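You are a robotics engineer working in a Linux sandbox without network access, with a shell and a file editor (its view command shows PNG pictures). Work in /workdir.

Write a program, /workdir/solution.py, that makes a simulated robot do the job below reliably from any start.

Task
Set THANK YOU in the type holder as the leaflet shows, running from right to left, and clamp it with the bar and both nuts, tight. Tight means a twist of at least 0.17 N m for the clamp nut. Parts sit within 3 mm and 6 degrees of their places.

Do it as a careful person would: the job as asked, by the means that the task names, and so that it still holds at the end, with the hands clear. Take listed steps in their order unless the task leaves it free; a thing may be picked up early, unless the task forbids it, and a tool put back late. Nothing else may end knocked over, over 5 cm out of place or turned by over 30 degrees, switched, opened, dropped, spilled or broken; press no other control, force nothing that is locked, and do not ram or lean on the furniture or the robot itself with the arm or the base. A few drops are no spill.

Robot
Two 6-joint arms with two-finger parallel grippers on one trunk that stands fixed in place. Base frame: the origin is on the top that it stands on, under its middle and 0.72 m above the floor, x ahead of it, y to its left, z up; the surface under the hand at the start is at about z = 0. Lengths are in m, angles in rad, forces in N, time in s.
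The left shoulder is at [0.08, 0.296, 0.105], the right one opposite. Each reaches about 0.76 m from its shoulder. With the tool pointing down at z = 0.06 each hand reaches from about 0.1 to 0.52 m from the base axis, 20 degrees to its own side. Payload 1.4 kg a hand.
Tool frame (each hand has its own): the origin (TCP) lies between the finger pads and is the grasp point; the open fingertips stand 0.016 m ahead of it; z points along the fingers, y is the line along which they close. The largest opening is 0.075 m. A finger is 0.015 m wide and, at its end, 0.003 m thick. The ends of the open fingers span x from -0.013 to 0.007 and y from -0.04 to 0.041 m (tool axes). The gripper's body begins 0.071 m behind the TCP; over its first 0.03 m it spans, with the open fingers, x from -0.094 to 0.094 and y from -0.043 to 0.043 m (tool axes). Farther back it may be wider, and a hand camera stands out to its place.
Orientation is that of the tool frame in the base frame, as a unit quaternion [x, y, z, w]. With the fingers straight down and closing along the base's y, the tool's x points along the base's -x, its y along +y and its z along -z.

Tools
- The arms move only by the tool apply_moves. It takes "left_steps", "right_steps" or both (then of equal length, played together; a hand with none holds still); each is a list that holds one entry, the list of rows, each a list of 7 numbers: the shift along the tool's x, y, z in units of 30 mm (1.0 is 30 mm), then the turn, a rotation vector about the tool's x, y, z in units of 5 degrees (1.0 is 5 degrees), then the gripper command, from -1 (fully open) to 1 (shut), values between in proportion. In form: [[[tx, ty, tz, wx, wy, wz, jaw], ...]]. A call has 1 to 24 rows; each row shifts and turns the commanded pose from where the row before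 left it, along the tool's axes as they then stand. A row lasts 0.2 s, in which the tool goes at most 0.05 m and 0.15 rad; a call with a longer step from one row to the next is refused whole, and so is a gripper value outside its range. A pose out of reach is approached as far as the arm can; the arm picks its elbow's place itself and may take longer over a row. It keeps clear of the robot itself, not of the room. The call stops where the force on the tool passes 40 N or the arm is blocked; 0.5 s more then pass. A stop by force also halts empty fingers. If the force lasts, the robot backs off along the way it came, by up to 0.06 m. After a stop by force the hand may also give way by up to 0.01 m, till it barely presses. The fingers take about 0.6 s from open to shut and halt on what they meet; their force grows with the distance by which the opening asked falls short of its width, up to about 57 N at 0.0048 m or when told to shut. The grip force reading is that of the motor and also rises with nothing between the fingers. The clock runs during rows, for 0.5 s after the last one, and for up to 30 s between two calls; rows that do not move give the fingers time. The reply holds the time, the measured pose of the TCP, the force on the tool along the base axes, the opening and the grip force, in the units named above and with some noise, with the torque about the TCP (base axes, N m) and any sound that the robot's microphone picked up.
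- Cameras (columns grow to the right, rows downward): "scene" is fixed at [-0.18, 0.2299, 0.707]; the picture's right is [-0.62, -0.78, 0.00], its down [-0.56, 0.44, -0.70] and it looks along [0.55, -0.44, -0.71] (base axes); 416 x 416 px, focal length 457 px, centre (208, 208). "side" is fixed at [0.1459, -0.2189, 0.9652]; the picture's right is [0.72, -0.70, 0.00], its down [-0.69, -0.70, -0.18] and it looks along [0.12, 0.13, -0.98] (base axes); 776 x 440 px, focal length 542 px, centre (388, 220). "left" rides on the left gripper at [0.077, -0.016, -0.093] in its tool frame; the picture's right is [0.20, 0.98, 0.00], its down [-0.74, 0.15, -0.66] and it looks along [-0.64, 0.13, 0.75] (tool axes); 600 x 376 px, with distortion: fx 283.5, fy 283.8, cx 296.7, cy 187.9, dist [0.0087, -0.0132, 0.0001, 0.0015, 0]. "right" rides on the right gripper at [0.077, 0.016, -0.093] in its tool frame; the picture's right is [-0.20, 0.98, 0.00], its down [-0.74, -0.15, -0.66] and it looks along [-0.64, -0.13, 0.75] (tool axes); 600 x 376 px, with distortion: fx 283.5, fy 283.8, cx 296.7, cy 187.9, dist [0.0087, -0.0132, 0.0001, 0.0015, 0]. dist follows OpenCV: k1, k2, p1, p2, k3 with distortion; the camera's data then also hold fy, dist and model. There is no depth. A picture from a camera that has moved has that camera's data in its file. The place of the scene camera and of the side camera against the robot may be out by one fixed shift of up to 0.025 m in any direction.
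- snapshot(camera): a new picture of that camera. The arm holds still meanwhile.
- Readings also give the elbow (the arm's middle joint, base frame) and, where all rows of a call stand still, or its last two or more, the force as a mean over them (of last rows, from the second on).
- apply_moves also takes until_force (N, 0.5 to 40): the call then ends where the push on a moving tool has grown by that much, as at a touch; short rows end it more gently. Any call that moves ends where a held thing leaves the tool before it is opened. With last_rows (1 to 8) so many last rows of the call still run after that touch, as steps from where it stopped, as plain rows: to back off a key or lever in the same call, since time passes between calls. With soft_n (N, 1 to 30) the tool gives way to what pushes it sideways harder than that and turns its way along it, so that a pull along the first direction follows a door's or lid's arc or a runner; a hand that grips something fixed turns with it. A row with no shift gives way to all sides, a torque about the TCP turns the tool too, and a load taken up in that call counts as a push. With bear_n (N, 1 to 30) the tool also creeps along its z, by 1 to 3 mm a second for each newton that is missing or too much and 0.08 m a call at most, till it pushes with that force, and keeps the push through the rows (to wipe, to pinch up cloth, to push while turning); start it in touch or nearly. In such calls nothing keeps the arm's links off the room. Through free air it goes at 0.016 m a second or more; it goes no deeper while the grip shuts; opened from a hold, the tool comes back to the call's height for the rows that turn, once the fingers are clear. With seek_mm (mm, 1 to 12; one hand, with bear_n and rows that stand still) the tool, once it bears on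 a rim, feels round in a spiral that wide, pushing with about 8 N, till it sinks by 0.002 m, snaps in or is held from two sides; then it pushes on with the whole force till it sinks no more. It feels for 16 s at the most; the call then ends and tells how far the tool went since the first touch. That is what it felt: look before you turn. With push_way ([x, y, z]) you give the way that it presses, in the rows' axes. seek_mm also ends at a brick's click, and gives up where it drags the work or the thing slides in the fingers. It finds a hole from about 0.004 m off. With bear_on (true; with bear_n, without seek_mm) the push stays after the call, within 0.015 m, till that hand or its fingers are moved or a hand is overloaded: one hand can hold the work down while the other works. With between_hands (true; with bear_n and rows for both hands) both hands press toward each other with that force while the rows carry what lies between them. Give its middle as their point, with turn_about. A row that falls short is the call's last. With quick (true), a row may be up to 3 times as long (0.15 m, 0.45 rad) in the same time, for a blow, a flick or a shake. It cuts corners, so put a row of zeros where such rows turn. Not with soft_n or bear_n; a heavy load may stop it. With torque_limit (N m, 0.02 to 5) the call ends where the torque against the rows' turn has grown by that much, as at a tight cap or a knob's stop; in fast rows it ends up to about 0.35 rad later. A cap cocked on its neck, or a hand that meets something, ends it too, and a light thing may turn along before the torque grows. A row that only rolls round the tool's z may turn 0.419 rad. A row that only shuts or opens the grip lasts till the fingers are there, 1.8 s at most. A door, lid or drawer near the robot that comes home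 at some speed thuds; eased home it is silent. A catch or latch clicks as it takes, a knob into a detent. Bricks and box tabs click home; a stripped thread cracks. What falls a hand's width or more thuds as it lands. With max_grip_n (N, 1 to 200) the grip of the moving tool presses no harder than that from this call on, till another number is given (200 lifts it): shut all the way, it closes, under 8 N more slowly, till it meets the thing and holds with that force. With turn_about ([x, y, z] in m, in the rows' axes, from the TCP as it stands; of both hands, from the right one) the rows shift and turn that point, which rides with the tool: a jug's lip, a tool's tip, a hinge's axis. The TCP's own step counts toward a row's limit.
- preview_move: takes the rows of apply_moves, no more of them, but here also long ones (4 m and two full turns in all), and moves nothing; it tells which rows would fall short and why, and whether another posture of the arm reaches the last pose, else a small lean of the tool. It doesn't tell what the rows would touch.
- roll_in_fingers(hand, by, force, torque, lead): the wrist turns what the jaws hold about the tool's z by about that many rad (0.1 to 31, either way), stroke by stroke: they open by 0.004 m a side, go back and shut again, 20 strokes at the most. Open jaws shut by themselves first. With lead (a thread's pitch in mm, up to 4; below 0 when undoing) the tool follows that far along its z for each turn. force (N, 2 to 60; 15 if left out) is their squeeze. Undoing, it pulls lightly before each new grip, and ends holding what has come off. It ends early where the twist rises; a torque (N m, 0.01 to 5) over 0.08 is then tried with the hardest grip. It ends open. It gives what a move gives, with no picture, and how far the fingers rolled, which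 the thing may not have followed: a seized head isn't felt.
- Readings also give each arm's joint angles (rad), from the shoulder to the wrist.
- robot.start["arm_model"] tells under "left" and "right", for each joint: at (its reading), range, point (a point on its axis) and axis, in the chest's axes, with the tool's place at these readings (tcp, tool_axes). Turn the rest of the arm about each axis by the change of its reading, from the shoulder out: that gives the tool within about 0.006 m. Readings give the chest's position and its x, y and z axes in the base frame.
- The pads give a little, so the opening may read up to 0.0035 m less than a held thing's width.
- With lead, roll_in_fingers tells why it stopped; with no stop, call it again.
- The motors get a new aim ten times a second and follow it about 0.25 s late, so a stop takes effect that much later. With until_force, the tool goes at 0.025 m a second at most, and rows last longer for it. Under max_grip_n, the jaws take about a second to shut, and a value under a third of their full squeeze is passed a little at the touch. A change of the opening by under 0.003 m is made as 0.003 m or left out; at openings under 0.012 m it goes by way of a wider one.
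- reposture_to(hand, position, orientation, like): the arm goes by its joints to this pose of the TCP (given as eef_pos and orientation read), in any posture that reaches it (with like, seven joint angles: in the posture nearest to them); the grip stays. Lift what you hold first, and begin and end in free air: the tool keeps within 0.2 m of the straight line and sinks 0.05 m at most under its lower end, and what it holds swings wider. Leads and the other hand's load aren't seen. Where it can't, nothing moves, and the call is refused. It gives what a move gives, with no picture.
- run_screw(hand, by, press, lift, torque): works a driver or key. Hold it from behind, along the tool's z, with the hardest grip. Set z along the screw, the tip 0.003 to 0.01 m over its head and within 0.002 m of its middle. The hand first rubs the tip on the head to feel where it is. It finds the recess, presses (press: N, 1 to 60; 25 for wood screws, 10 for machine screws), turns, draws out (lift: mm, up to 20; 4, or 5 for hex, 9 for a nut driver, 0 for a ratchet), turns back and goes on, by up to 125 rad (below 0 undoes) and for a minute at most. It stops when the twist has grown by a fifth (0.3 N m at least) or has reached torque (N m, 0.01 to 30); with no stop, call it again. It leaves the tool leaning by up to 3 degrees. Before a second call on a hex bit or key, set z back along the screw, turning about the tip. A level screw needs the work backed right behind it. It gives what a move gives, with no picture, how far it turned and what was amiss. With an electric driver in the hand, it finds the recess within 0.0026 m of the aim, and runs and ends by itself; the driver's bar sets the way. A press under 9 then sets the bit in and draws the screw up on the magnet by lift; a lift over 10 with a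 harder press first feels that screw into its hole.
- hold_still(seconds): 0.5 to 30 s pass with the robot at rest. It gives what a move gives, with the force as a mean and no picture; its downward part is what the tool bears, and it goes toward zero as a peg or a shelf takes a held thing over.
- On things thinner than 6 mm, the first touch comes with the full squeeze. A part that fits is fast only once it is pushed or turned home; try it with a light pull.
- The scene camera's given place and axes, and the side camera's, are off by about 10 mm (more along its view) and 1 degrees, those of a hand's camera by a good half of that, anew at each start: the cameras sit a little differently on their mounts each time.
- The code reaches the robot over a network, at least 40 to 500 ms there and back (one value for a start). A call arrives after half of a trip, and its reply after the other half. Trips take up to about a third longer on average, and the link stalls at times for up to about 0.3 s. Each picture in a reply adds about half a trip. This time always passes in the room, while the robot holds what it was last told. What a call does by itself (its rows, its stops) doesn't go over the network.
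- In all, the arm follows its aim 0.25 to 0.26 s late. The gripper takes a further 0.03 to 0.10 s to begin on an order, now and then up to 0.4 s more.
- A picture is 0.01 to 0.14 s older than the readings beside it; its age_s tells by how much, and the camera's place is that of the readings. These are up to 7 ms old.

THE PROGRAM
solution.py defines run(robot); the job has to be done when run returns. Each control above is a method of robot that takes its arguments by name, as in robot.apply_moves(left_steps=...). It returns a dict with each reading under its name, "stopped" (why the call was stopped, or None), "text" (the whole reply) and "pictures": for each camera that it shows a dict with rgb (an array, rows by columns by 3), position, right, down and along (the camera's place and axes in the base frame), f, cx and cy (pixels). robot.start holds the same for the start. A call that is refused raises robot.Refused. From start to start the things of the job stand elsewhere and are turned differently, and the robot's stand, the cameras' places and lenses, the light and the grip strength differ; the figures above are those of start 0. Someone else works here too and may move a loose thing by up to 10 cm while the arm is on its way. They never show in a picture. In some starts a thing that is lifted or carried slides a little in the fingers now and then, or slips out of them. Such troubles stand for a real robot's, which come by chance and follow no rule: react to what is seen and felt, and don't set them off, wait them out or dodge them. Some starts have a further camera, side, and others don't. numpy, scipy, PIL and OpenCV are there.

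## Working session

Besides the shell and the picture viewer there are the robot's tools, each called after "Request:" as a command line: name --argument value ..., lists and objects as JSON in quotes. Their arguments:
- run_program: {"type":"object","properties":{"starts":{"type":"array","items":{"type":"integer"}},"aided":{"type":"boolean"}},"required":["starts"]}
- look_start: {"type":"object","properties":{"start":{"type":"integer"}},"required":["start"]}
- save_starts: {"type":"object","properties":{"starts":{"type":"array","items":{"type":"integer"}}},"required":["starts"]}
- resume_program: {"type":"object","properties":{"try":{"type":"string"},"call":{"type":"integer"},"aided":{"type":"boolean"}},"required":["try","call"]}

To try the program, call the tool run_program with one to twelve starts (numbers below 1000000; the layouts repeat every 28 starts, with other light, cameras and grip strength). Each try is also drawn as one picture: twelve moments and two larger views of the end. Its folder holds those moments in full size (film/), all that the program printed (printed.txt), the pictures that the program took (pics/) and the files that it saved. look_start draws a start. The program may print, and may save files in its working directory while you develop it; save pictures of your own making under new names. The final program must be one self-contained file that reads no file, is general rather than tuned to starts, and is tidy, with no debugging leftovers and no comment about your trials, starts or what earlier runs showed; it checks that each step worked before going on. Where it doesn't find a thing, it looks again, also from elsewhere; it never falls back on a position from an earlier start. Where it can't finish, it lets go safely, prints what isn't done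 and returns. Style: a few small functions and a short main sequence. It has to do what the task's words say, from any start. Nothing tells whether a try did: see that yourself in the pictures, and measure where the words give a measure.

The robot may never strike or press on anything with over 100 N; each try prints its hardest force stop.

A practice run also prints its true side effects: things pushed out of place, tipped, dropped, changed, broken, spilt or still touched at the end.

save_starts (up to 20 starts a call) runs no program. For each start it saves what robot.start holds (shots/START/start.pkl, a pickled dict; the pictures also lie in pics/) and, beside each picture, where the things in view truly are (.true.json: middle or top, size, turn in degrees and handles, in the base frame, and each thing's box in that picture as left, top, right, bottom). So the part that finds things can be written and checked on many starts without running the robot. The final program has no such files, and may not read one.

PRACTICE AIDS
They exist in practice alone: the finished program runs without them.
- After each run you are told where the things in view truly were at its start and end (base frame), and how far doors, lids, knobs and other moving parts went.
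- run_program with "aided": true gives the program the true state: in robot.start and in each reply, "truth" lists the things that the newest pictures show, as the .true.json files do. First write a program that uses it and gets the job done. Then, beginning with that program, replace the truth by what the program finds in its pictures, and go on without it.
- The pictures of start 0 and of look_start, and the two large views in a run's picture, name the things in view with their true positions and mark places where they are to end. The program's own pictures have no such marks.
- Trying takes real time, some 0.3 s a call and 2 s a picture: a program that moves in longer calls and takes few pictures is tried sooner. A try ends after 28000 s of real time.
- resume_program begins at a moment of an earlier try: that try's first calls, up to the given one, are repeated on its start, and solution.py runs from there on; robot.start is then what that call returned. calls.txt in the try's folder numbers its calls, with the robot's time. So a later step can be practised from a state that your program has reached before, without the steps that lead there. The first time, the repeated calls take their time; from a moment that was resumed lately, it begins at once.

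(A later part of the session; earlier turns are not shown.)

```bash
cd /workdir; ls; ls src dev runs | head -150; wc -l src/*
```

```text
dev
pics
runs
shots
solution.py
src
start0
tmp
dev:
__pycache__
again.py
build.py
data.py
ed.py
exp1.py
exp2.py
exp3.py
exp4.py
holds.py
kin.py
main.py
montage.py
o.sh
old.py
pic.py
replay.py
s.sh
t1.py
t10.py
t11.py
t2.py
t3.py
t4.py
t5.py
t6.py
t7.py
t8.py
t9.py
truth.py
u1.py
u2.py
u3.py
u4.py
u5.py
v1.py
v2.py
v3.py
v4.py
vis.py
w.sh
w1.py
w2.py
w3.py
w4.py
w5.py
w6.py
wrap.py
x1.py
x2.py
x3.py
x4.py
x5.py

runs:
004_start0
005_start0
006_start17
007_start0
007_start17
008_start2
008_start24
008_start7
009_start7
010_start7
011_start0
011_start2
012_start12
012_start13
012_start15
012_start23
012_start26
012_start27
012_start4
012_start5
013_start24
013_start7
014_start24
014_start7
015_start7
016_start7
017_start7
018_start7
019_start7
020_start7
021_start7
022_start7
023_start7
024_start7
025_start7
026_start7
027_start1
027_start10
027_start14
027_start16
027_start17
027_start3
027_start6
027_start8
027_start9
028_start17
028_start18
028_start19
028_start20
028_start21
028_start22
028_start25
028_start39
028_start8
029_start7
030_start7
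031_start30
031_start31
031_start33
031_start36
031_start41
031_start43
031_start49
031_start56
032_start34
032_start47
032_start48
032_start54
032_start58
032_start59
032_start61
032_start64

src:
a_geometry.py
b_view.py
c_arm.py
d_motion.py
e_parts.py
f_grips.py
g_bench.py
h_hands.py
i_job.py
  160 src/a_geometry.py
  211 src/b_view.py
  266 src/c_arm.py
  158 src/d_motion.py
  316 src/e_parts.py
  149 src/f_grips.py
  131 src/g_bench.py
  152 src/h_hands.py
  193 src/i_job.py
 1736 total
```

```bash
cd /workdir; cat src/a_geometry.py src/b_view.py
```

```text
"""Set THANK YOU in the type holder and clamp it with the bar and both nuts.

All poses are 4x4 matrices in the holder's frame: the origin lies on the table under the
holder's middle, x runs to the right along the slot, y away from the robot, z up. The hand
camera is located against the mat and the holder in every picture, which also calibrates
the arm; parts are found by fitting their edges.
"""
import contextlib
import copy
import functools
import itertools

import cv2
import numpy as np
from scipy.spatial import ConvexHull
from scipy.spatial.transform import Rotation

MM = 0.001
DEG = np.pi / 180
EX, EY, EZ = np.eye(3)


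class Failure(Exception):
    """The job can't be finished."""


class Trouble(Failure):
    """A step did not work out, but may be tried again."""


# ---------------------------------------------------------------- poses and solids

def unit(v):
    return v / (np.linalg.norm(v, axis=-1, keepdims=True) + 1e-12)


def frame(turn=(0, 0, 0), place=(0, 0, 0)):
    """Poses from rotation vectors and positions."""
    turn, place = np.broadcast_arrays(np.asarray(turn, float), np.asarray(place, float))
    pose = np.zeros(turn.shape[:-1] + (4, 4))
    pose[..., :3, :3] = Rotation.from_rotvec(np.array(turn).reshape(-1, 3)).as_matrix().reshape(turn.shape + (3,))
    pose[..., :3, 3], pose[..., 3, 3] = place, 1
    return pose


def from_axes(x, z, place=(0, 0, 0)):
    """Poses with the given z axis and the x axis nearest to the given one."""
    x, z, place = np.broadcast_arrays(np.asarray(x, float), unit(np.asarray(z, float)), place)
    y = unit(np.cross(z, x))
    pose = frame(place=place)
    pose[..., :3, :3] = np.stack([np.cross(y, z), y, z], -1)
    return pose


def inv(pose):
    return np.linalg.inv(pose)


def carry(pose, points):
    return np.asarray(points) @ pose[..., :3, :3].swapaxes(-1, -2) + pose[..., None, :3, 3]


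def gap(a, b):
    """Shift and rotation vector that lead from pose b to pose a."""
    turn = a[..., :3, :3] @ b[..., :3, :3].swapaxes(-1, -2)
    turn = Rotation.from_matrix(turn.reshape(-1, 3, 3)).as_rotvec().reshape(turn.shape[:-1])
    return np.concatenate([a[..., :3, 3] - b[..., :3, 3], turn], -1)


def nudge(pose, step):
    """The inverse of gap: shift a pose and turn it about its own origin."""
    moved = frame(step[..., 3:]) @ pose
    moved[..., :3, 3] = pose[..., :3, 3] + step[..., :3]
    return moved


def shifted(pose, shift):
    return frame(place=shift) @ pose


def heading(angle):
    return np.stack([np.cos(angle), np.sin(angle), np.zeros_like(angle)], -1)


def grid(*axes):
    return np.stack(np.meshgrid(*axes, indexing='ij'), -1).reshape(-1, len(axes)).astype(float)


def outline(x, y, z):
    """The closed, counter-clockwise corner list of a level rectangle."""
    return np.array([[x[i], y[j], z] for i, j in ((0, 0), (1, 0), (1, 1), (0, 1), (0, 0))], float)


def along(lines, step):
    """Evenly spaced points and their directions on polylines, as an (n, 2, 3) array."""
    samples = []
    for line in lines:
        for a, b in itertools.pairwise(np.asarray(line, float)):
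            n = max(1, round(np.linalg.norm(b - a) / step))
            samples += [(a + (b - a) * (k + .5) / n, unit(b - a)) for k in range(n)]
    return np.array(samples)


class Solid:
    """A convex body."""

    def __init__(self, corners):
        self.corners = np.asarray(corners, float)
        planes = np.unique(ConvexHull(self.corners).equations.round(6) + 0., axis=0)
        self.normals, self.offsets = planes[:, :3], planes[:, 3]

    def moved(self, pose):
        return Solid(carry(pose, self.corners))

    def distance(self, points):
        """A lower bound of the distance, negative inside."""
        return (points @ self.normals.T + self.offsets).max(-1)

    def hides(self, points, eye, grow):
        """Whether the body, grown by a margin, stands between the points and the eye."""
        near = points @ self.normals.T + self.offsets - grow
        far = (eye @ self.normals.T + self.offsets - grow)[..., None, :]
        cross = near / np.where(near == far, 1e-12, near - far)
        return np.where(near > 0, np.where(far < near, cross, 2), 0).max(-1) < np.where(far > 0, np.where(near > 0, 0, cross), 1).min(-1)


def box(x, y, z):
    return Solid(grid(x, y, z))


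# ---------------------------------------------------------------- the work place and the hand

MAT_X, MAT_Y, MAT_Z = (-.2692, .2694), (-.0797, .1692), .008
HOLDER_X, HOLDER_Y, HOLDER_Z = (-.1221, .1221), (-.0381, .0381), .030
SLOT_X, SLOT_Y, SLOT_Z = (-.0739, .0739), (-.01435, .0092), .021
MAT, HOLDER = box(MAT_X, MAT_Y, (0, MAT_Z)), box(HOLDER_X, HOLDER_Y, (MAT_Z, HOLDER_Z))
MAT_EDGES = along([outline(MAT_X, MAT_Y, MAT_Z)], .005)
HOLDER_EDGES = along([outline(HOLDER_X, HOLDER_Y, HOLDER_Z)[::-1]], .003)
SLOT_EDGES = along([outline(SLOT_X, SLOT_Y, HOLDER_Z)], .002)
MAT_LINES = along([[(x, -.075, MAT_Z), (x, .165, MAT_Z)] for x in .0195 + .0254 * np.arange(-11, 10)] +
                  [[(-.265, y, MAT_Z), (.265, y, MAT_Z)] for y in .0075 + .0254 * np.arange(-3, 7)], .008)

OPEN = .075
TIP, FRONT = .016, .0065
FINGER_OUTER = MM * np.array([(6.5, 3.22, 15), (6.5, 5.18, 4), (6.5, 6.96, -6), (6.5, 9.59, -15),
                              (6.5, 15.85, -30), (6.5, 20.83, -42)])
FINGER_INNER = MM * np.array([(6.5, 0, 16), (-4.7, 0, 16), (-23.73, .47, -5), (-43.55, 1.55, -30)])
FINGER = [MM * np.array(part) for part in (
    [(6.5, 0, 16), (-4.7, 0, 16), (6.5, 3, 16), (-4.7, 3, 16), (6.5, 1, -10), (6.5, 7.7, -10), (-27.7, .7, -10), (-27.7, 7.7, -10)],
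    [(6.5, 1, -10), (6.5, 7.7, -10), (-27.7, .7, -10), (-27.7, 7.7, -10), (6.5, 3, -48), (6.5, 24.5, -48), (-62, 3, -48), (-62, 24.5, -48)],
    [(6.5, 3, -48), (6.5, 25.5, -48), (-94, 3, -52), (-94, 25.5, -52), (6.5, 3, -71), (6.5, 25.5, -71), (-94, 3, -71), (-94, 25.5, -71)])]
PALM = box((-.094, .016), (-.065, .065), (-.105, -.0635))


def both_fingers(points, width):
    return [points * [1, side, 1] + [0, side * width / 2, 0] for side in (1, -1)]


def hand_solids(width):
    return [Solid(corners) for part in FINGER for corners in both_fingers(part, width)] + [PALM]


# ---------------------------------------------------------------- pictures and edge fitting

def blur(image, sigma):
    return cv2.GaussianBlur(image, (0, 0), sigma)


def slopes(image):
    return cv2.Sobel(image, -1, 1, 0, scale=1 / 8), cv2.Sobel(image, -1, 0, 1, scale=1 / 8)


def doubled(normal):
    """Directions with their angle doubled, so that opposite ones agree."""
    x, y = normal[..., 0], normal[..., 1]
    return np.stack([x * x - y * y, 2 * x * y], -1)


class View:
    """A picture with its camera's pose and the hand that stands in front of it."""

    def __init__(self, picture, width=OPEN):
        self.picture, self.rgb = picture, np.asarray(picture['rgb'])
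        self.size = np.array(self.rgb.shape[1::-1])
        self.focal = np.array([picture['f'], picture.get('fy', picture['f'])])
        self.centre = np.array([picture['cx'], picture['cy']]) - .5
        self.dist = np.array(picture.get('dist', np.zeros(5)), float)
        self.read = self.pose = from_axes(picture['right'], picture['along'], picture['position'])
        self.width, self.mount = width, None

    @property
    def eye(self):
        return self.pose[:3, 3]

    @property
    def tool(self):
        return self.pose @ inv(self.mount)

    def project(self, points):
        local = (points - self.eye) @ self.pose[:3, :3]
        flat = np.clip(local[..., :2] / np.maximum(local[..., 2:], 1e-3), -3, 3)
        x, y = flat[..., 0], flat[..., 1]
        r = np.minimum(x * x + y * y, 2.2)
        k1, k2, p1, p2, k3 = self.dist
        gain = 1 + r * (k1 + r * (k2 + r * k3))
        bent = [x * gain + 2 * p1 * x * y + p2 * (r + 2 * x * x), y * gain + p1 * (r + 2 * y * y) + 2 * p2 * x * y]
        return np.stack(bent, -1) * self.focal + self.centre

    def inside(self, pixels, border=3):
        return ((pixels > border) & (pixels < self.size - 1 - border)).all(-1)

    def sample(self, image, pixels):
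        """Read an image of any scale at pixel positions."""
        at = ((pixels + .5) * (image.shape[1] / self.size[0]) - .5).astype(np.float32).reshape(-1, 2)
        rows = np.resize(at, (len(at) // 1024 + 1, 1024, 2))
        values = cv2.remap(image, rows, None, cv2.INTER_LINEAR).reshape((-1,) + image.shape[2:])
        return values[:len(at)].reshape(pixels.shape[:-1] + image.shape[2:])

    @functools.lru_cache(maxsize=40)
    def field(self, name):
        return getattr(self, name)().astype(np.float32)

    def free(self):
        """1 where the room is seen, 0 on the hand and at the picture's border."""
        mask = np.ones(self.rgb.shape[:2], np.uint8)
        if self.mount is not None:
            for solid in hand_solids(self.width):
                pixels = self.project(carry(self.tool, solid.corners)).round().astype(np.int32)
                cv2.fillConvexPoly(mask, cv2.convexHull(pixels), 0)
        return cv2.erode(mask, np.ones((7, 7)), borderValue=0)

    def greenness(self):
        red, green, _ = cv2.split(blur(self.rgb.astype(np.float32), 1))
        return (green - red) / (green + red + 20)

    def borders(self):
        """The fall of the greenness: the outlines of the mat and of what lies on it."""
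        return np.dstack(slopes(-self.field('greenness'))) * self.field('free')[..., None] / .025

    def lines(self):
        """Thin bright lines, by strength and doubled direction."""
        gx, gy = slopes(np.log(blur(self.rgb.astype(np.float32).mean(2), .8) + 15))
        (xx, xy), (_, yy) = slopes(gx), slopes(gy)
        return np.dstack([yy - xx, -2 * xy]) / .008

    def edges(self):
        """Colour edges at twice the resolution, by strength and doubled direction."""
        image = cv2.resize(blur(self.rgb.astype(np.float32), .6), None, fx=2, fy=2, interpolation=cv2.INTER_CUBIC)
        gx, gy = slopes(image)
        field = blur(np.dstack([(gx * gx - gy * gy).sum(2), 2 * (gx * gy).sum(2)]), .8)
        field /= np.sqrt(np.linalg.norm(field, axis=2, keepdims=True)) + 1e-6
        return field / (.03 * cv2.resize(blur(self.rgb.astype(np.float32).mean(2), 5) + 40, None, fx=2, fy=2))[..., None]

    def rough(self):
        """Edges of capped strength, blurred for a search."""
        field = self.field('edges')
        return cv2.resize(blur(field / np.maximum(1, np.linalg.norm(field, axis=2, keepdims=True)), 2), tuple(self.size))

    def sees(self, points, solids=()):
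        """Whether points are in the picture and hidden neither by the hand nor by the solids."""
        seen = self.inside(self.project(points))
        for solid in solids:
            seen[seen] = ~solid.hides(points[seen], self.eye, -.2 * MM)
        if self.mount is not None:
            doubt = seen & (self.sample(self.field('free'), self.project(points)) < .5)
            local, hidden = carry(inv(self.tool), points[doubt]), False
            for solid in hand_solids(self.width):
                hidden = hidden | solid.hides(local, self.mount[:3, 3], .5 * MM)
            seen[doubt] = ~hidden
        return seen

    def normals(self, points, directions):
        """Pixels of edge points, the edges' normals there, and their length in pixels per metre."""
        pixels = self.project(points)
        run = (self.project(points + 1e-4 * directions) - pixels) / 1e-4
        return pixels, unit(run[..., ::-1] * [-1, 1]), np.linalg.norm(run, axis=-1)

    def hits(self, name, points, directions, reach):
        """Where a field peaks across model edges.

        Gives each point's pixels per metre of shift along the three axes, and the offsets and
        strengths of the peaks on its normal.
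        """
        pixels, normal, _ = self.normals(points, directions)
        step = .5 if reach < 5 else 1
        offsets = np.arange(-reach - step, reach + 1.5 * step, step)
        values = self.sample(self.field(name), pixels[..., None, :] + offsets[:, None] * normal[..., None, :])
        values = np.einsum('...sk,...k->...s', values, (normal if name == 'borders' else doubled(normal)).astype(np.float32))
        a, b, c = values[..., :-2], values[..., 1:-1], values[..., 2:]
        strength = np.where((b > a) & (b >= c) & (b > .2), np.minimum(b, 1 + .1 * b), 0)
        place = offsets[1:-1] + step * .5 * (a - c) / np.minimum(a - 2 * b + c, -1e-6)
        best = np.argsort(-strength, -1)[..., :3 if reach < 10 else 8]
        lever = [((self.project(points + 1e-5 * axis) - pixels) * normal).sum(-1) / 1e-5 for axis in np.eye(3)]
        return np.stack(lever, -1), np.take_along_axis(place, best, -1), np.take_along_axis(strength, best, -1)


def twist_rows(lever, points, pivot):
    """How edge points move across their edges as their body shifts, and turns about a pivot."""
    return np.concatenate([lever, np.cross(points - pivot, lever)], -1)


def settle(rows, places, strengths, sigmas, stiffness, pull, weights=1.):
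    """The step that best lays edge points on their peaks, with ever narrower matching.

    Gives the step, the information matrix and each point's support, from 0 to about 1.
    """
    step = np.zeros(rows.shape[:-2] + rows.shape[-1:])
    for sigma in sigmas:
        miss = places - rows @ step[..., None]
        share = strengths * np.exp(-.5 * (miss / sigma) ** 2)
        share *= np.asarray(weights)[..., None] / (share.sum(-1, keepdims=True) + .25) / sigma ** 2
        information = (rows.swapaxes(-1, -2) * share.sum(-1)[..., None, :]) @ rows + stiffness
        force = ((share * places).sum(-1)[..., None] * rows).sum(-2) + pull
        step = np.linalg.solve(information, force[..., None])[..., 0]
    miss = places - rows @ step[..., None]
    return step, information, (np.minimum(strengths, 1) * np.exp(-.5 * (miss / sigma) ** 2)).max(-1)


def landmarks(view, reach):
    """The mat's and the holder's edges in a view: rows for the camera's pose, and the peaks."""
    kinds = [('borders', MAT_EDGES), ('borders', HOLDER_EDGES)] if reach > 10 else [
        ('borders', MAT_EDGES), ('edges', HOLDER_EDGES), ('edges', SLOT_EDGES), ('lines', MAT_LINES)]
    found = []
    for name, model in kinds:
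        points, directions = model[view.sees(model[:, 0], [HOLDER])].swapaxes(0, 1)
        lever, places, strengths = view.hits(name, points, directions, reach)
        found.append((-twist_rows(lever, points, view.eye), places, strengths))
    return [np.concatenate(column) for column in zip(*found)]


def find_mat(pictures):
    """The holder's frame in the robot's, roughly, from the fixed cameras."""
    cells = grid(np.arange(-.3, .9, .01), np.arange(-.8, .8, .01), [MAT_Z])
    green = []
    for view in map(View, pictures):
        pixels = view.project(cells)
        green.append(np.clip(view.sample(view.field('greenness'), pixels) * 8, -.5, 1) * view.inside(pixels))
    green = np.mean(green, 0).reshape(120, 160).astype(np.float32)
    best = []
    for angle in np.arange(0, 360, 2) * DEG:
        x, y, _ = (grid(np.arange(-35, 36), np.arange(-35, 36), [0]) * .01 @ frame(angle * EZ)[:3, :3]).T
        beyond = np.maximum(np.abs(x) - MAT_X[1], np.abs(y - np.mean(MAT_Y)) - np.ptp(MAT_Y) / 2)
        holder = (np.abs(x) < HOLDER_X[1]) & (np.abs(y) < HOLDER_Y[1])
        match = cv2.filter2D(green, -1, np.where(holder, -1., np.where(beyond < 0, 1., -1. * (beyond < .04))).reshape(71, 71))
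        match = np.where(cells @ heading(angle + np.pi / 2) > 0, match.ravel(), -np.inf)
        best.append((match.max(), angle, cells[match.argmax()] * [1, 1, 0]))
    _, angle, place = max(best, key=lambda entry: entry[0])
    return frame(angle * EZ, place)


def find_mount(views, nominal):
    """The hand camera's true pose in the tool frame, from the open fingers in its pictures."""
    lines = [FINGER_OUTER[:3], FINGER_OUTER[3:], FINGER_INNER, MM * np.array([(6.5, .7, 16), (6.5, 2.2, 16)])]
    points, directions = along([side for line in lines for side in both_fingers(line, OPEN)], 1.5 * MM).swapaxes(0, 1)
    view = View(dict(views[0].picture))
    view.pose = nominal
    view.field = {name: np.median([other.field(name) for other in views], 0) for name in ('edges', 'rough')}.get
    shifts = grid(*[np.arange(-24, 25, 1.5) * MM] * 3)
    wanted = doubled(view.normals(points, directions)[1])
    score = [(view.sample(view.field('rough'), view.project(points - part[:, None])) * wanted).sum((1, 2))
             for part in np.array_split(shifts, 16)]
    view.pose = shifted(nominal, shifts[np.concatenate(score).argmax()])
    stiffness = np.diag(np.repeat([.02, .003], 3) ** -2)
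    for reach in (4, 3, 2):
        lever, places, strengths = view.hits('edges', points, directions, reach)
        step, _, support = settle(-twist_rows(lever, points, view.eye), places, strengths,
                                  np.geomspace(reach / 2, .5, 5), stiffness, stiffness @ gap(nominal, view.pose))
        view.pose = nudge(view.pose, step)
    if support.mean() < .5:
        raise Trouble('the fingers are not recognised in the hand camera')
    return view.pose
```

```bash
cd /workdir; cat src/c_arm.py src/d_motion.py
```

```text
# ---------------------------------------------------------------- the arm

BAND = DEG * np.array([.35, 1.1, .8, .78, .78, .65])
PLAY = DEG * np.array([.16, .05, .03, .09, .14, .06])
LEADS, JERK = np.outer([-1, 1], BAND + PLAY), .2 * DEG
SOME_JOINTS = grid(*[(0, 1)] * 6)[1:]
SPREAD = np.repeat([.025, .008, .015, .03, .02, .06, .0008, .001, .003, .0012], [2, 1, 2, 1, 3, 3, 6, 3, 3, 6])


class Chain:
    """The nominal kinematics of an arm in the robot's frame."""

    def __init__(self, start, side):
        model, chest = start['arm_model'][side], np.array(start['chest position'])
        self.rest, self.limits, points, axes = (np.delete(np.array(model[key], float), 2, 0)
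                                                for key in ('at', 'range', 'point', 'axis'))
        self.points, self.axes = points + chest, unit(axes)
        self.home = from_axes(model['tool_axes'][0], model['tool_axes'][2], model['tcp'] + chest)

    def links(self, joints):
        turns = frame(self.axes * (joints - self.rest)[..., None]) @ frame(place=-self.points)
        turns[..., :3, 3] += self.points
        return np.stack(list(itertools.accumulate(np.moveaxis(turns, -3, 0), np.matmul)), -3)

    def forward(self, joints):
        return self.links(joints)[..., -1, :, :] @ self.home

    def inverse(self, goals, seed=None):
        """Joint angles for tool poses, and how far they stay from their limits (negative: no solution)."""
        if seed is None:
            out = goals[..., :3, 3] - .19 * goals[..., :3, 2] - .044 * goals[..., :3, 0] - self.points[0]
            seed = [0, .2, 1.5, 1.2, 1.57, 0] + np.arctan2(out[..., 1:2], out[..., :1]) * self.axes[0, 2] * np.eye(6)[0]
            near = inv(self.forward(seed)) @ goals
            seed[..., 5] = np.arctan2(near[..., 1, 0], near[..., 0, 0]) * np.sign(self.axes[5] @ self.home[:3, 2])
        joints = np.broadcast_to(seed, goals.shape[:-2] + (6,))
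        for _ in range(14):
            links = self.links(joints)
            pose = links[..., -1, :, :] @ self.home
            miss = gap(goals, pose)
            if np.abs(miss).max(initial=0) < 1e-6:
                break
            axes = (links[..., :3, :3] @ self.axes[..., None])[..., 0]
            slope = twist_rows(axes, carry(links, self.points[:, None])[..., 0, :], pose[..., None, :3, 3])[..., [3, 4, 5, 0, 1, 2]]
            step = np.linalg.solve(slope @ slope.swapaxes(-1, -2) + 1e-5 * np.eye(6), slope @ miss[..., None])[..., 0]
            joints = joints + step * .5 / np.maximum(.5, np.abs(step).max(-1, keepdims=True))
        room = np.minimum(joints - self.limits[:, 0] - [0, 0, .25, 0, .3, 0], self.limits[:, 1] - joints).min(-1)
        return joints, np.where(np.abs(miss).max(-1) < 1e-4, room, -1)


class Arm:
    """An arm with its camera, calibrated in the holder's frame as it goes."""

    def __init__(self, robot, side, holder):
        self.robot, self.side, self.chain = robot, side, Chain(robot.start, side)
        self.base, self.state, self.doubt = inv(holder), np.zeros(30), np.diag(SPREAD ** 2)
        self.nominal = self.mount = inv(self.chain.home) @ View(robot.start['pictures'][side]).read
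        self.reply, self.joints, self.lag = robot.start, self.chain.rest, np.zeros(6)
        self.aim, self.seen, self.opening, self.adrift = self.chain.rest, self.chain.rest, OPEN, True
        self.leads, self.walls = LEADS, []

    def reading(self, name):
        return np.array(self.reply[f'{self.side}_{name}'])

    @property
    def width(self):
        return float(self.reading('gripper_width'))

    def ends(self, state):
        return nudge(self.base, state[..., :6]), frame(state[..., 21:24], state[..., 18:21])

    def bend(self, state, lag):
        """The links' angles less the motors'."""
        return state[..., 6:12] + state[..., 24:] - lag * (PLAY + state[..., 12:18])

    def tool_at(self, joints, lag=0, state=None):
        state = self.state if state is None else state
        base, flange = self.ends(state)
        return base @ self.chain.forward(joints + self.bend(state, lag)) @ flange

    @property
    def tool(self):
        return self.tool_at(self.joints, self.lag)

    def solve(self, tools, seed=None):
        """Motor angles for true tool poses, and their room to the limits."""
        base, flange = self.ends(self.state)
        joints = self.chain.inverse(inv(base) @ tools @ inv(flange), seed)[0] - self.bend(self.state, 0)
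        miss = np.abs(gap(self.tool_at(joints), tools)).max(-1)
        return joints, np.where(miss < 1e-4, self.chain.inverse(self.chain.forward(joints), joints)[1], -1)

    def track(self, joints):
        self.lag = np.clip(self.lag + (joints - self.joints) / PLAY, -1, 1)
        self.joints = joints

    def call(self, name, **arguments):
        try:
            self.reply = getattr(self.robot, name)(**arguments)
        except self.robot.Refused as refusal:
            raise Trouble(f'a move is refused ({refusal})') from None
        self.track(np.delete(self.reading('joint angles'), 2))

    def rows(self, aims):
        """The rows of a move that takes the motors' aims through the given angles."""
        poses = self.chain.forward(np.vstack([self.aim, aims]))
        rows = gap(inv(poses[:-1]) @ poses[1:], np.eye(4)) / np.repeat([.03, 5 * DEG], 3)
        return np.c_[rows, np.full(len(rows), 1 - 2 * self.opening / OPEN)]

    def between(self, aims, pace=1.):
        """Joint angles a row apart, on straight lines through the given ones."""
        steps = []
        for a, b in itertools.pairwise([self.aim, *aims]):
            probe = self.chain.forward(np.linspace(a, b, 17))
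            speed = np.linalg.norm(gap(probe[1:], probe[:-1]).reshape(16, 2, 3), axis=2) / [.045, .14]
            steps += list(np.linspace(a, b, int(16 * speed.max() / pace) + 2)[1:])
        return steps

    def allows(self, *goals):
        """Whether the arm can go through the postures without meeting the robot."""
        self.anchor()
        steps = self.between(goals)
        rows = self.rows([part[-1] for part in np.array_split(steps, min(24, len(steps)))])
        with contextlib.suppress(self.robot.Refused):
            return 'every row is in reach' in self.robot.preview_move(**{f'{self.side}_steps': [rows.tolist()]})['text']
        return False

    def play(self, aims, pace=1., **options):
        """Send the motors' aims through the given angles and let the arm settle."""
        rows = self.rows(self.between(aims, pace) + 3 * [aims[-1]])
        for part in np.array_split(rows, -(-len(rows) // 24)):
            self.call('apply_moves', **{f'{self.side}_steps': [part.tolist()]}, **options)
            cut = self.reply['stopped'] or next((key for key in self.reply if 'out of reach' in key), None)
            if cut:
                self.aim, self.adrift = self.joints, True
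                raise Trouble(cut)
        self.aim = aims[-1]

    def grip(self, opening, force=200):
        """Work the fingers. The arm may relax meanwhile, so its commanded pose is not known afterwards."""
        self.anchor()
        self.opening = opening
        with contextlib.suppress(Trouble):
            self.play([self.aim], max_grip_n=force)
        self.aim, self.adrift = self.joints, True

    def jump(self, joints):
        """Go to a posture by the joints, if that can be done."""
        pose = self.chain.forward(joints)
        with contextlib.suppress(Trouble):
            self.call('reposture_to', hand=self.side, position=pose[:3, 3].tolist(), like=np.insert(joints, 2, 0).tolist(),
                      orientation=Rotation.from_matrix(pose[:3, :3]).as_quat().tolist())
            self.aim, self.adrift = joints, False

    def anchor(self):
        """After a call was cut short, make the commanded pose known again."""
        if self.adrift:
            self.jump(self.joints)

    @property
    def posture(self):
        """The joint angles, less the play that the last move has taken up."""
        return self.joints + self.bend(self.state, self.lag) - self.bend(self.state, 0)

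    def swing(self, *goals, free=True, **options):
        """Move through postures, leading each motor by its friction; moves in free air tell how much that is."""
        self.anchor()
        aims, lead = [], self.aim - self.posture
        for a, b in itertools.pairwise([self.posture, *goals]):
            ways = np.array([a - b, b - a]) > .05 * DEG
            lead, before = np.select(ways, self.leads, lead), lead
            aims += [a + lead, b + lead][int(np.all(lead == before)):]
        self.play(aims, **options)
        if free:
            lesson = (.25 * ways + .2 * ways.any(0)) * np.clip(b - self.posture, -.8 * DEG, .8 * DEG)
            self.leads = np.clip(LEADS + .98 * (self.leads - LEADS) + lesson, LEADS - 1.3 * DEG, LEADS + 1.3 * DEG)

    def postures(self, tools):
        joints, room = self.solve(np.asarray(tools), self.joints)
        if np.any(room < 0):
            raise Trouble('a pose is out of reach')
        return joints

    def follow(self, *tools):
        """Go gently through tool poses at which the hand may touch something."""
        self.swing(*self.postures(tools), free=False, pace=.3)

    def slopes(self, posture):
        """How the tool moves with each joint."""
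        return gap(self.tool_at(posture + 1e-5 * np.eye(6)), self.tool_at(posture)) / 1e-5

    def reach(self, tool, leeway, tries=5):
        """Bring the tool near a pose in free air. The joints jerk, so as few as possible do the correcting."""
        self.swing(self.postures(tool))
        for _ in range(tries):
            print('  miss', gap(self.tool, tool) * np.repeat([1000, 57.3], 3))  #DEV
            miss = gap(tool, self.tool) / leeway
            if np.linalg.norm(miss) < 1:
                break
            slopes = self.slopes(self.posture) / leeway * SOME_JOINTS[..., None]
            steps = np.linalg.solve(slopes @ slopes.swapaxes(1, 2) + np.eye(6) / (3 * DEG) ** 2, slopes @ miss[:, None])
            left = ((miss - (steps * slopes).sum(1)) ** 2).sum(1) + ((slopes * JERK) ** 2).sum((1, 2))
            self.swing(self.posture + steps[left.argmin(), :, 0])

    def snapshot(self):
        view = View(self.robot.snapshot(camera=self.side)['pictures'][self.side], self.width)
        self.track(self.chain.inverse(view.read @ inv(self.nominal), self.joints)[0])
        view.joints, view.lag, view.mount = self.joints, self.lag, self.mount
        return view

    def predict(self, view):
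        """Set a view's pose from the calibration; gives that pose's slope by the calibration's terms."""
        poses = self.tool_at(view.joints, view.lag, self.state + 1e-6 * np.eye(31, 30, -1)) @ self.mount
        view.pose, view.mount = poses[0], self.mount
        return gap(poses[1:], poses[0]).T / 1e-6

    def locate(self, view):
        """Fit a view to the mat and the holder, and learn from it if enough of their edges are found."""
        keep = np.r_[np.ones(24), np.full(6, np.exp(-np.abs(view.joints - self.seen).max() / .3 - .1))]
        self.state, self.seen = self.state * keep, view.joints
        self.doubt = self.doubt * np.outer(keep, keep) + np.diag((1 - keep ** 2) * SPREAD ** 2)
        slope = self.predict(view)
        stiffness = inv(slope @ self.doubt @ slope.T + np.diag(np.repeat([.1 * MM, .0003], 3) ** 2))
        expected = view.pose
        for reaches, trust in (((6, 2.5), 1), ((20, 11, 6, 2.5), .2), ((50, 35, 20, 11, 6, 2.5), .05)):
            view.pose = expected
            for reach in reaches:
                step, information, support = settle(*landmarks(view, reach), np.geomspace(reach / 2, max(.6, reach / 10), 5),
                                                    trust * stiffness, trust * stiffness @ gap(expected, view.pose), .1)
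                view.pose = nudge(view.pose, step)
            view.support = support.sum() / (len(support) + 10)
            if view.support > .5:
                break
        else:
            view.pose = expected
            return view
        information += (1 - trust) * stiffness
        view.note = trust, gap(view.pose, expected)  #DEV
        gain = self.doubt @ slope.T @ stiffness
        self.state = self.state + gain @ gap(view.pose, expected)
        self.doubt = self.doubt - gain @ (inv(stiffness) - inv(information)) @ gain.T
        return view

    def anneal(self, views, state):
        """Fit the calibration to some views, from a first guess. Gives the share of edges found, and the result."""
        stiffness, self.state = np.diag(SPREAD ** -2), state
        for reach in (90, 70, 50, 35, 25, 16, 11, 8, 5, 4):
            found = []
            for view in views:
                slope = self.predict(view)
                rows, places, strengths = landmarks(view, reach)
                found.append((rows @ slope, places, strengths))
            step, _, support = settle(*map(np.concatenate, zip(*found)), np.geomspace(reach / 2, reach / 4, 4), stiffness,
                                      -stiffness @ self.state, .1)
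            self.state = self.state + step
        return support.mean(), self.state

    def calibrate(self, views):
        """Find the camera's mount, the arm's base and the joints' offsets from a few views of the mat."""
        self.mount = find_mount(views, self.nominal)
        guesses = np.vstack([np.zeros(30), *[side * np.diag(SPREAD)[[0, 1, 9]] for side in (1, -1)]])
        fits = [self.anneal(views, guess) for guess in guesses]
        print(np.array([fit[0] for fit in fits]))  #DEV
        self.state = max(fits, key=lambda fit: fit[0])[1]
        if np.median([self.locate(view).support for view in views]) < .5:
            raise Trouble('the mat is not recognised')


# ---------------------------------------------------------------- moving and looking

SAFE_Z = .062
RESTS = [box((x - .004, x + .004), (.095, .145), (MAT_Z, .018)) for x in (-.07, .07)]
STUD_X, STUD_Y, STUD_Z = (.104, -.104), -.022, .042
STUDS = [box((x - .003, x + .003), (STUD_Y - .003, STUD_Y + .003), (HOLDER_Z, STUD_Z)) for x in STUD_X]
WRIST = [box((-.01, .105), (-.005, .04), (-.135, -.088)), box((-.09, 0), (-.045, .045), (-.27, -.105))]


def down(yaw, pitch=0., roll=0.):
    """Tool poses with the fingers down and the camera looking along a heading."""
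    yaw, pitch, roll = (np.asarray(angle)[..., None] for angle in (yaw, pitch, roll))
    return frame(yaw * EZ) @ np.diag([-1., 1, -1, 1]) @ frame(pitch * EY) @ frame(roll * EX)


def lifted(tools, height):
    """Tool poses drawn upward, in the plane of the fingers."""
    closing = tools[..., :3, 1]
    return shifted(tools, unit(EZ - closing * closing[..., 2:]) * height)


def leaflet(left=-.33, right=.3):
    return Solid([(x, y, z) for x in (left, right) for y, z in ((.209, 0), (.4, .265), (.42, 0))])


def furniture(arm):
    """The robot's pole and the arm's own foot."""
    base, foot = arm.ends(arm.state)[0], arm.chain.points[0] * (1 - EZ)
    ring = heading(np.arange(12) * np.pi / 6)
    return [Solid(carry(base, np.vstack([ring * radius, ring * radius + height * EZ]) + place))
            for place, radius, height in ((0, .055, .045), (0, .043, .12), (0, .028, .8), (foot, .045, .15))]


def hull(arm, load=()):
    """Points that span the hand and its load, in the tool frame."""
    return np.vstack([solid.corners for solid in hand_solids(max(arm.opening, arm.width)) + WRIST] + list(load))


def aloft(arm, tools, load=(), height=SAFE_Z):
    """Whether the hand and its load are above all parts and off the tall things."""
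    points = carry(tools, hull(arm, load))
    return (points[..., 2].min(-1) > height) & np.all([solid.distance(points).min(-1) > .008 for solid in arm.walls], 0)


def raised(arm, joints, load=()):
    """The nearest posture above the given one from which the arm can travel."""
    tool = arm.tool_at(joints)
    rise = max(0, SAFE_Z + .01 - carry(tool, hull(arm, load))[:, 2].min())
    out = unit((tool[:3, 3] - carry(arm.base, arm.chain.points)[0]) * (1 - EZ))
    steps = [np.r_[rise * EZ, np.cross(out, EZ) * lean] for lean in np.arange(0, 25, 3) * DEG]
    options, room = arm.solve(nudge(np.tile(tool, (len(steps), 1, 1)), np.array(steps)), joints)
    return options[np.argmax(np.minimum(room, .02))] if room.max() > 0 else joints


def route(arm, goal, load=(), then=()):
    """Postures that lead to a goal over all that lies on the table; none if it or those after it can't be reached."""
    start, end = raised(arm, arm.joints, load), raised(arm, goal, load)
    middle = arm.solve(shifted(down(np.pi / 2), [0, -.03, .13]))[0]
    for blend in (0, .25, .5, .75, 1):
        vias = [np.r_[(posture + blend * (middle - posture))[:5], posture[5]] for posture in (start, end)]
        way = [start, *vias, end]
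        path = np.concatenate([np.linspace(a, b, 12)[1:-1] for a, b in itertools.pairwise(way) if np.any(a != b)] + [vias])
        if (blend == 1 or aloft(arm, arm.tool_at(path), load, SAFE_Z - .008).all()) and arm.allows(*way, goal, *then):
            return [*way, goal]
    return []


def approach(arm, tools, height, load=()):
    """Travel to a height over the first of some tool poses that the arm can come down to; gives its index."""
    for index, tool in enumerate(tools):
        (hover, low), room = arm.solve(np.stack([lifted(tool, height), tool]))
        if room.min() > 0 and (way := route(arm, hover, load, [low])):
            arm.swing(*way)
            return index
    raise Trouble('there is no way to a pose')


def viewpoints(arm, targets, distance, step):
    """Postures from which the camera sees one of the targets just ahead of the fingers."""
    turns = down(*(grid(np.arange(0, 360, step), [-18, 5, 28], [-25, 0, 25]) * DEG).T)
    rays = [(-.42, 0, .91)] + [(-.5, side, 1.03) for side in (-.4, 0, .4)] * (len(targets) < 5)
    spots = arm.mount[:3, 3] + distance * np.array(rays)
    tools = (frame(place=targets)[:, None, None] @ turns[:, None] @ frame(place=-spots)).reshape(-1, 4, 4)
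    tools = tools[aloft(arm, tools, height=.05)]
    joints, room = arm.solve(tools)
    return joints[room > .06], tools[room > .06]


def choose_views(arm, targets, cells, distance, count, known=()):
    """Postures that show the cells well and from different sides, in a short order."""
    joints, tools = viewpoints(arm, targets, distance, 20 if len(targets) < 5 else 40)
    if not len(joints):
        return []
    lens = View(arm.robot.start['pictures'][arm.side])
    lens.pose, lens.mount = arm.mount, arm.mount

    def worth(tool):
        pixels = lens.project(carry(inv(tool), cells))
        rays = cells - (tool @ arm.mount)[..., None, :3, 3]
        sharp = np.minimum(1, distance / np.linalg.norm(rays, axis=-1)) ** 3 * -unit(rays)[..., 2]
        return sharp * lens.sample(cv2.erode(lens.field('free'), np.ones((25, 25)), borderValue=0), pixels), unit(rays)

    def served(gains, rays, gain, ray):
        return gains * (1 - gain * (.45 + .55 * np.exp(-np.linalg.norm(rays - ray, axis=-1) / .5)))

    gains, rays = worth(tools)
    gains *= (1 - .8 * (1 + tools[:, 2, 2]))[:, None]
    for view in known:
        gains = served(gains, rays, *worth(view.tool))
    chosen, order = [], [arm.joints]
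    for _ in range(min(count, len(joints))):
        best = (gains.sum(1) / (1 + .1 * np.abs(joints - arm.joints).max(1))).argmax()
        gains = served(gains, rays, *worth(tools[best]))
        chosen.append(joints[best])
    while chosen:
        order.append(chosen.pop(np.argmin(np.abs((chosen - order[-1]) * [3, 3, 3, 1, 1, 1]).max(1))))
    return order[1:]


def look(arm):
    return arm.locate(arm.snapshot())


def take_views(arm, postures):
    views = []
    for posture in postures:
        with contextlib.suppress(Trouble):
            if way := route(arm, posture):
                arm.swing(*way)
                views.append(look(arm))
    if len(views) < 2:
        raise Trouble('the arm gets to no place to look from')
    return views


def park(arm):
    """Lean the idle arm back, so that its hand clears the leaflet, and turn it away."""
    for turn, lean in ((arm.joints[0], -.8), (-.8, -.8), (-1.4, -.3)):
        arm.jump(np.r_[turn, lean, arm.chain.rest[2:]])


def prepare(robot):
    """Park the left arm and calibrate the right one over the mat."""
    pictures = robot.start['pictures']
    holder = find_mat([pictures[name] for name in ('scene', 'side') if name in pictures])
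    park(Arm(robot, 'left', holder))
    arm, views = Arm(robot, 'right', holder), []
    for x, y, yaw in ((.17, -.07, 90), (.1, -.02, 30), (-.05, -.02, 20), (-.12, -.07, 90), (-.1, .04, 165), (.08, .01, 130)):
        joints, room = arm.solve(shifted(down(yaw * DEG + np.array([0, -.3, .3, -.6])), [x, y, .12]))
        with contextlib.suppress(Trouble):
            if room.max() > .03:
                arm.swing(joints[np.argmax(room > .03)])
                views.append(arm.snapshot())
    arm.calibrate(views)
    arm.walls = [leaflet(), *furniture(arm)]
    return arm, views
```

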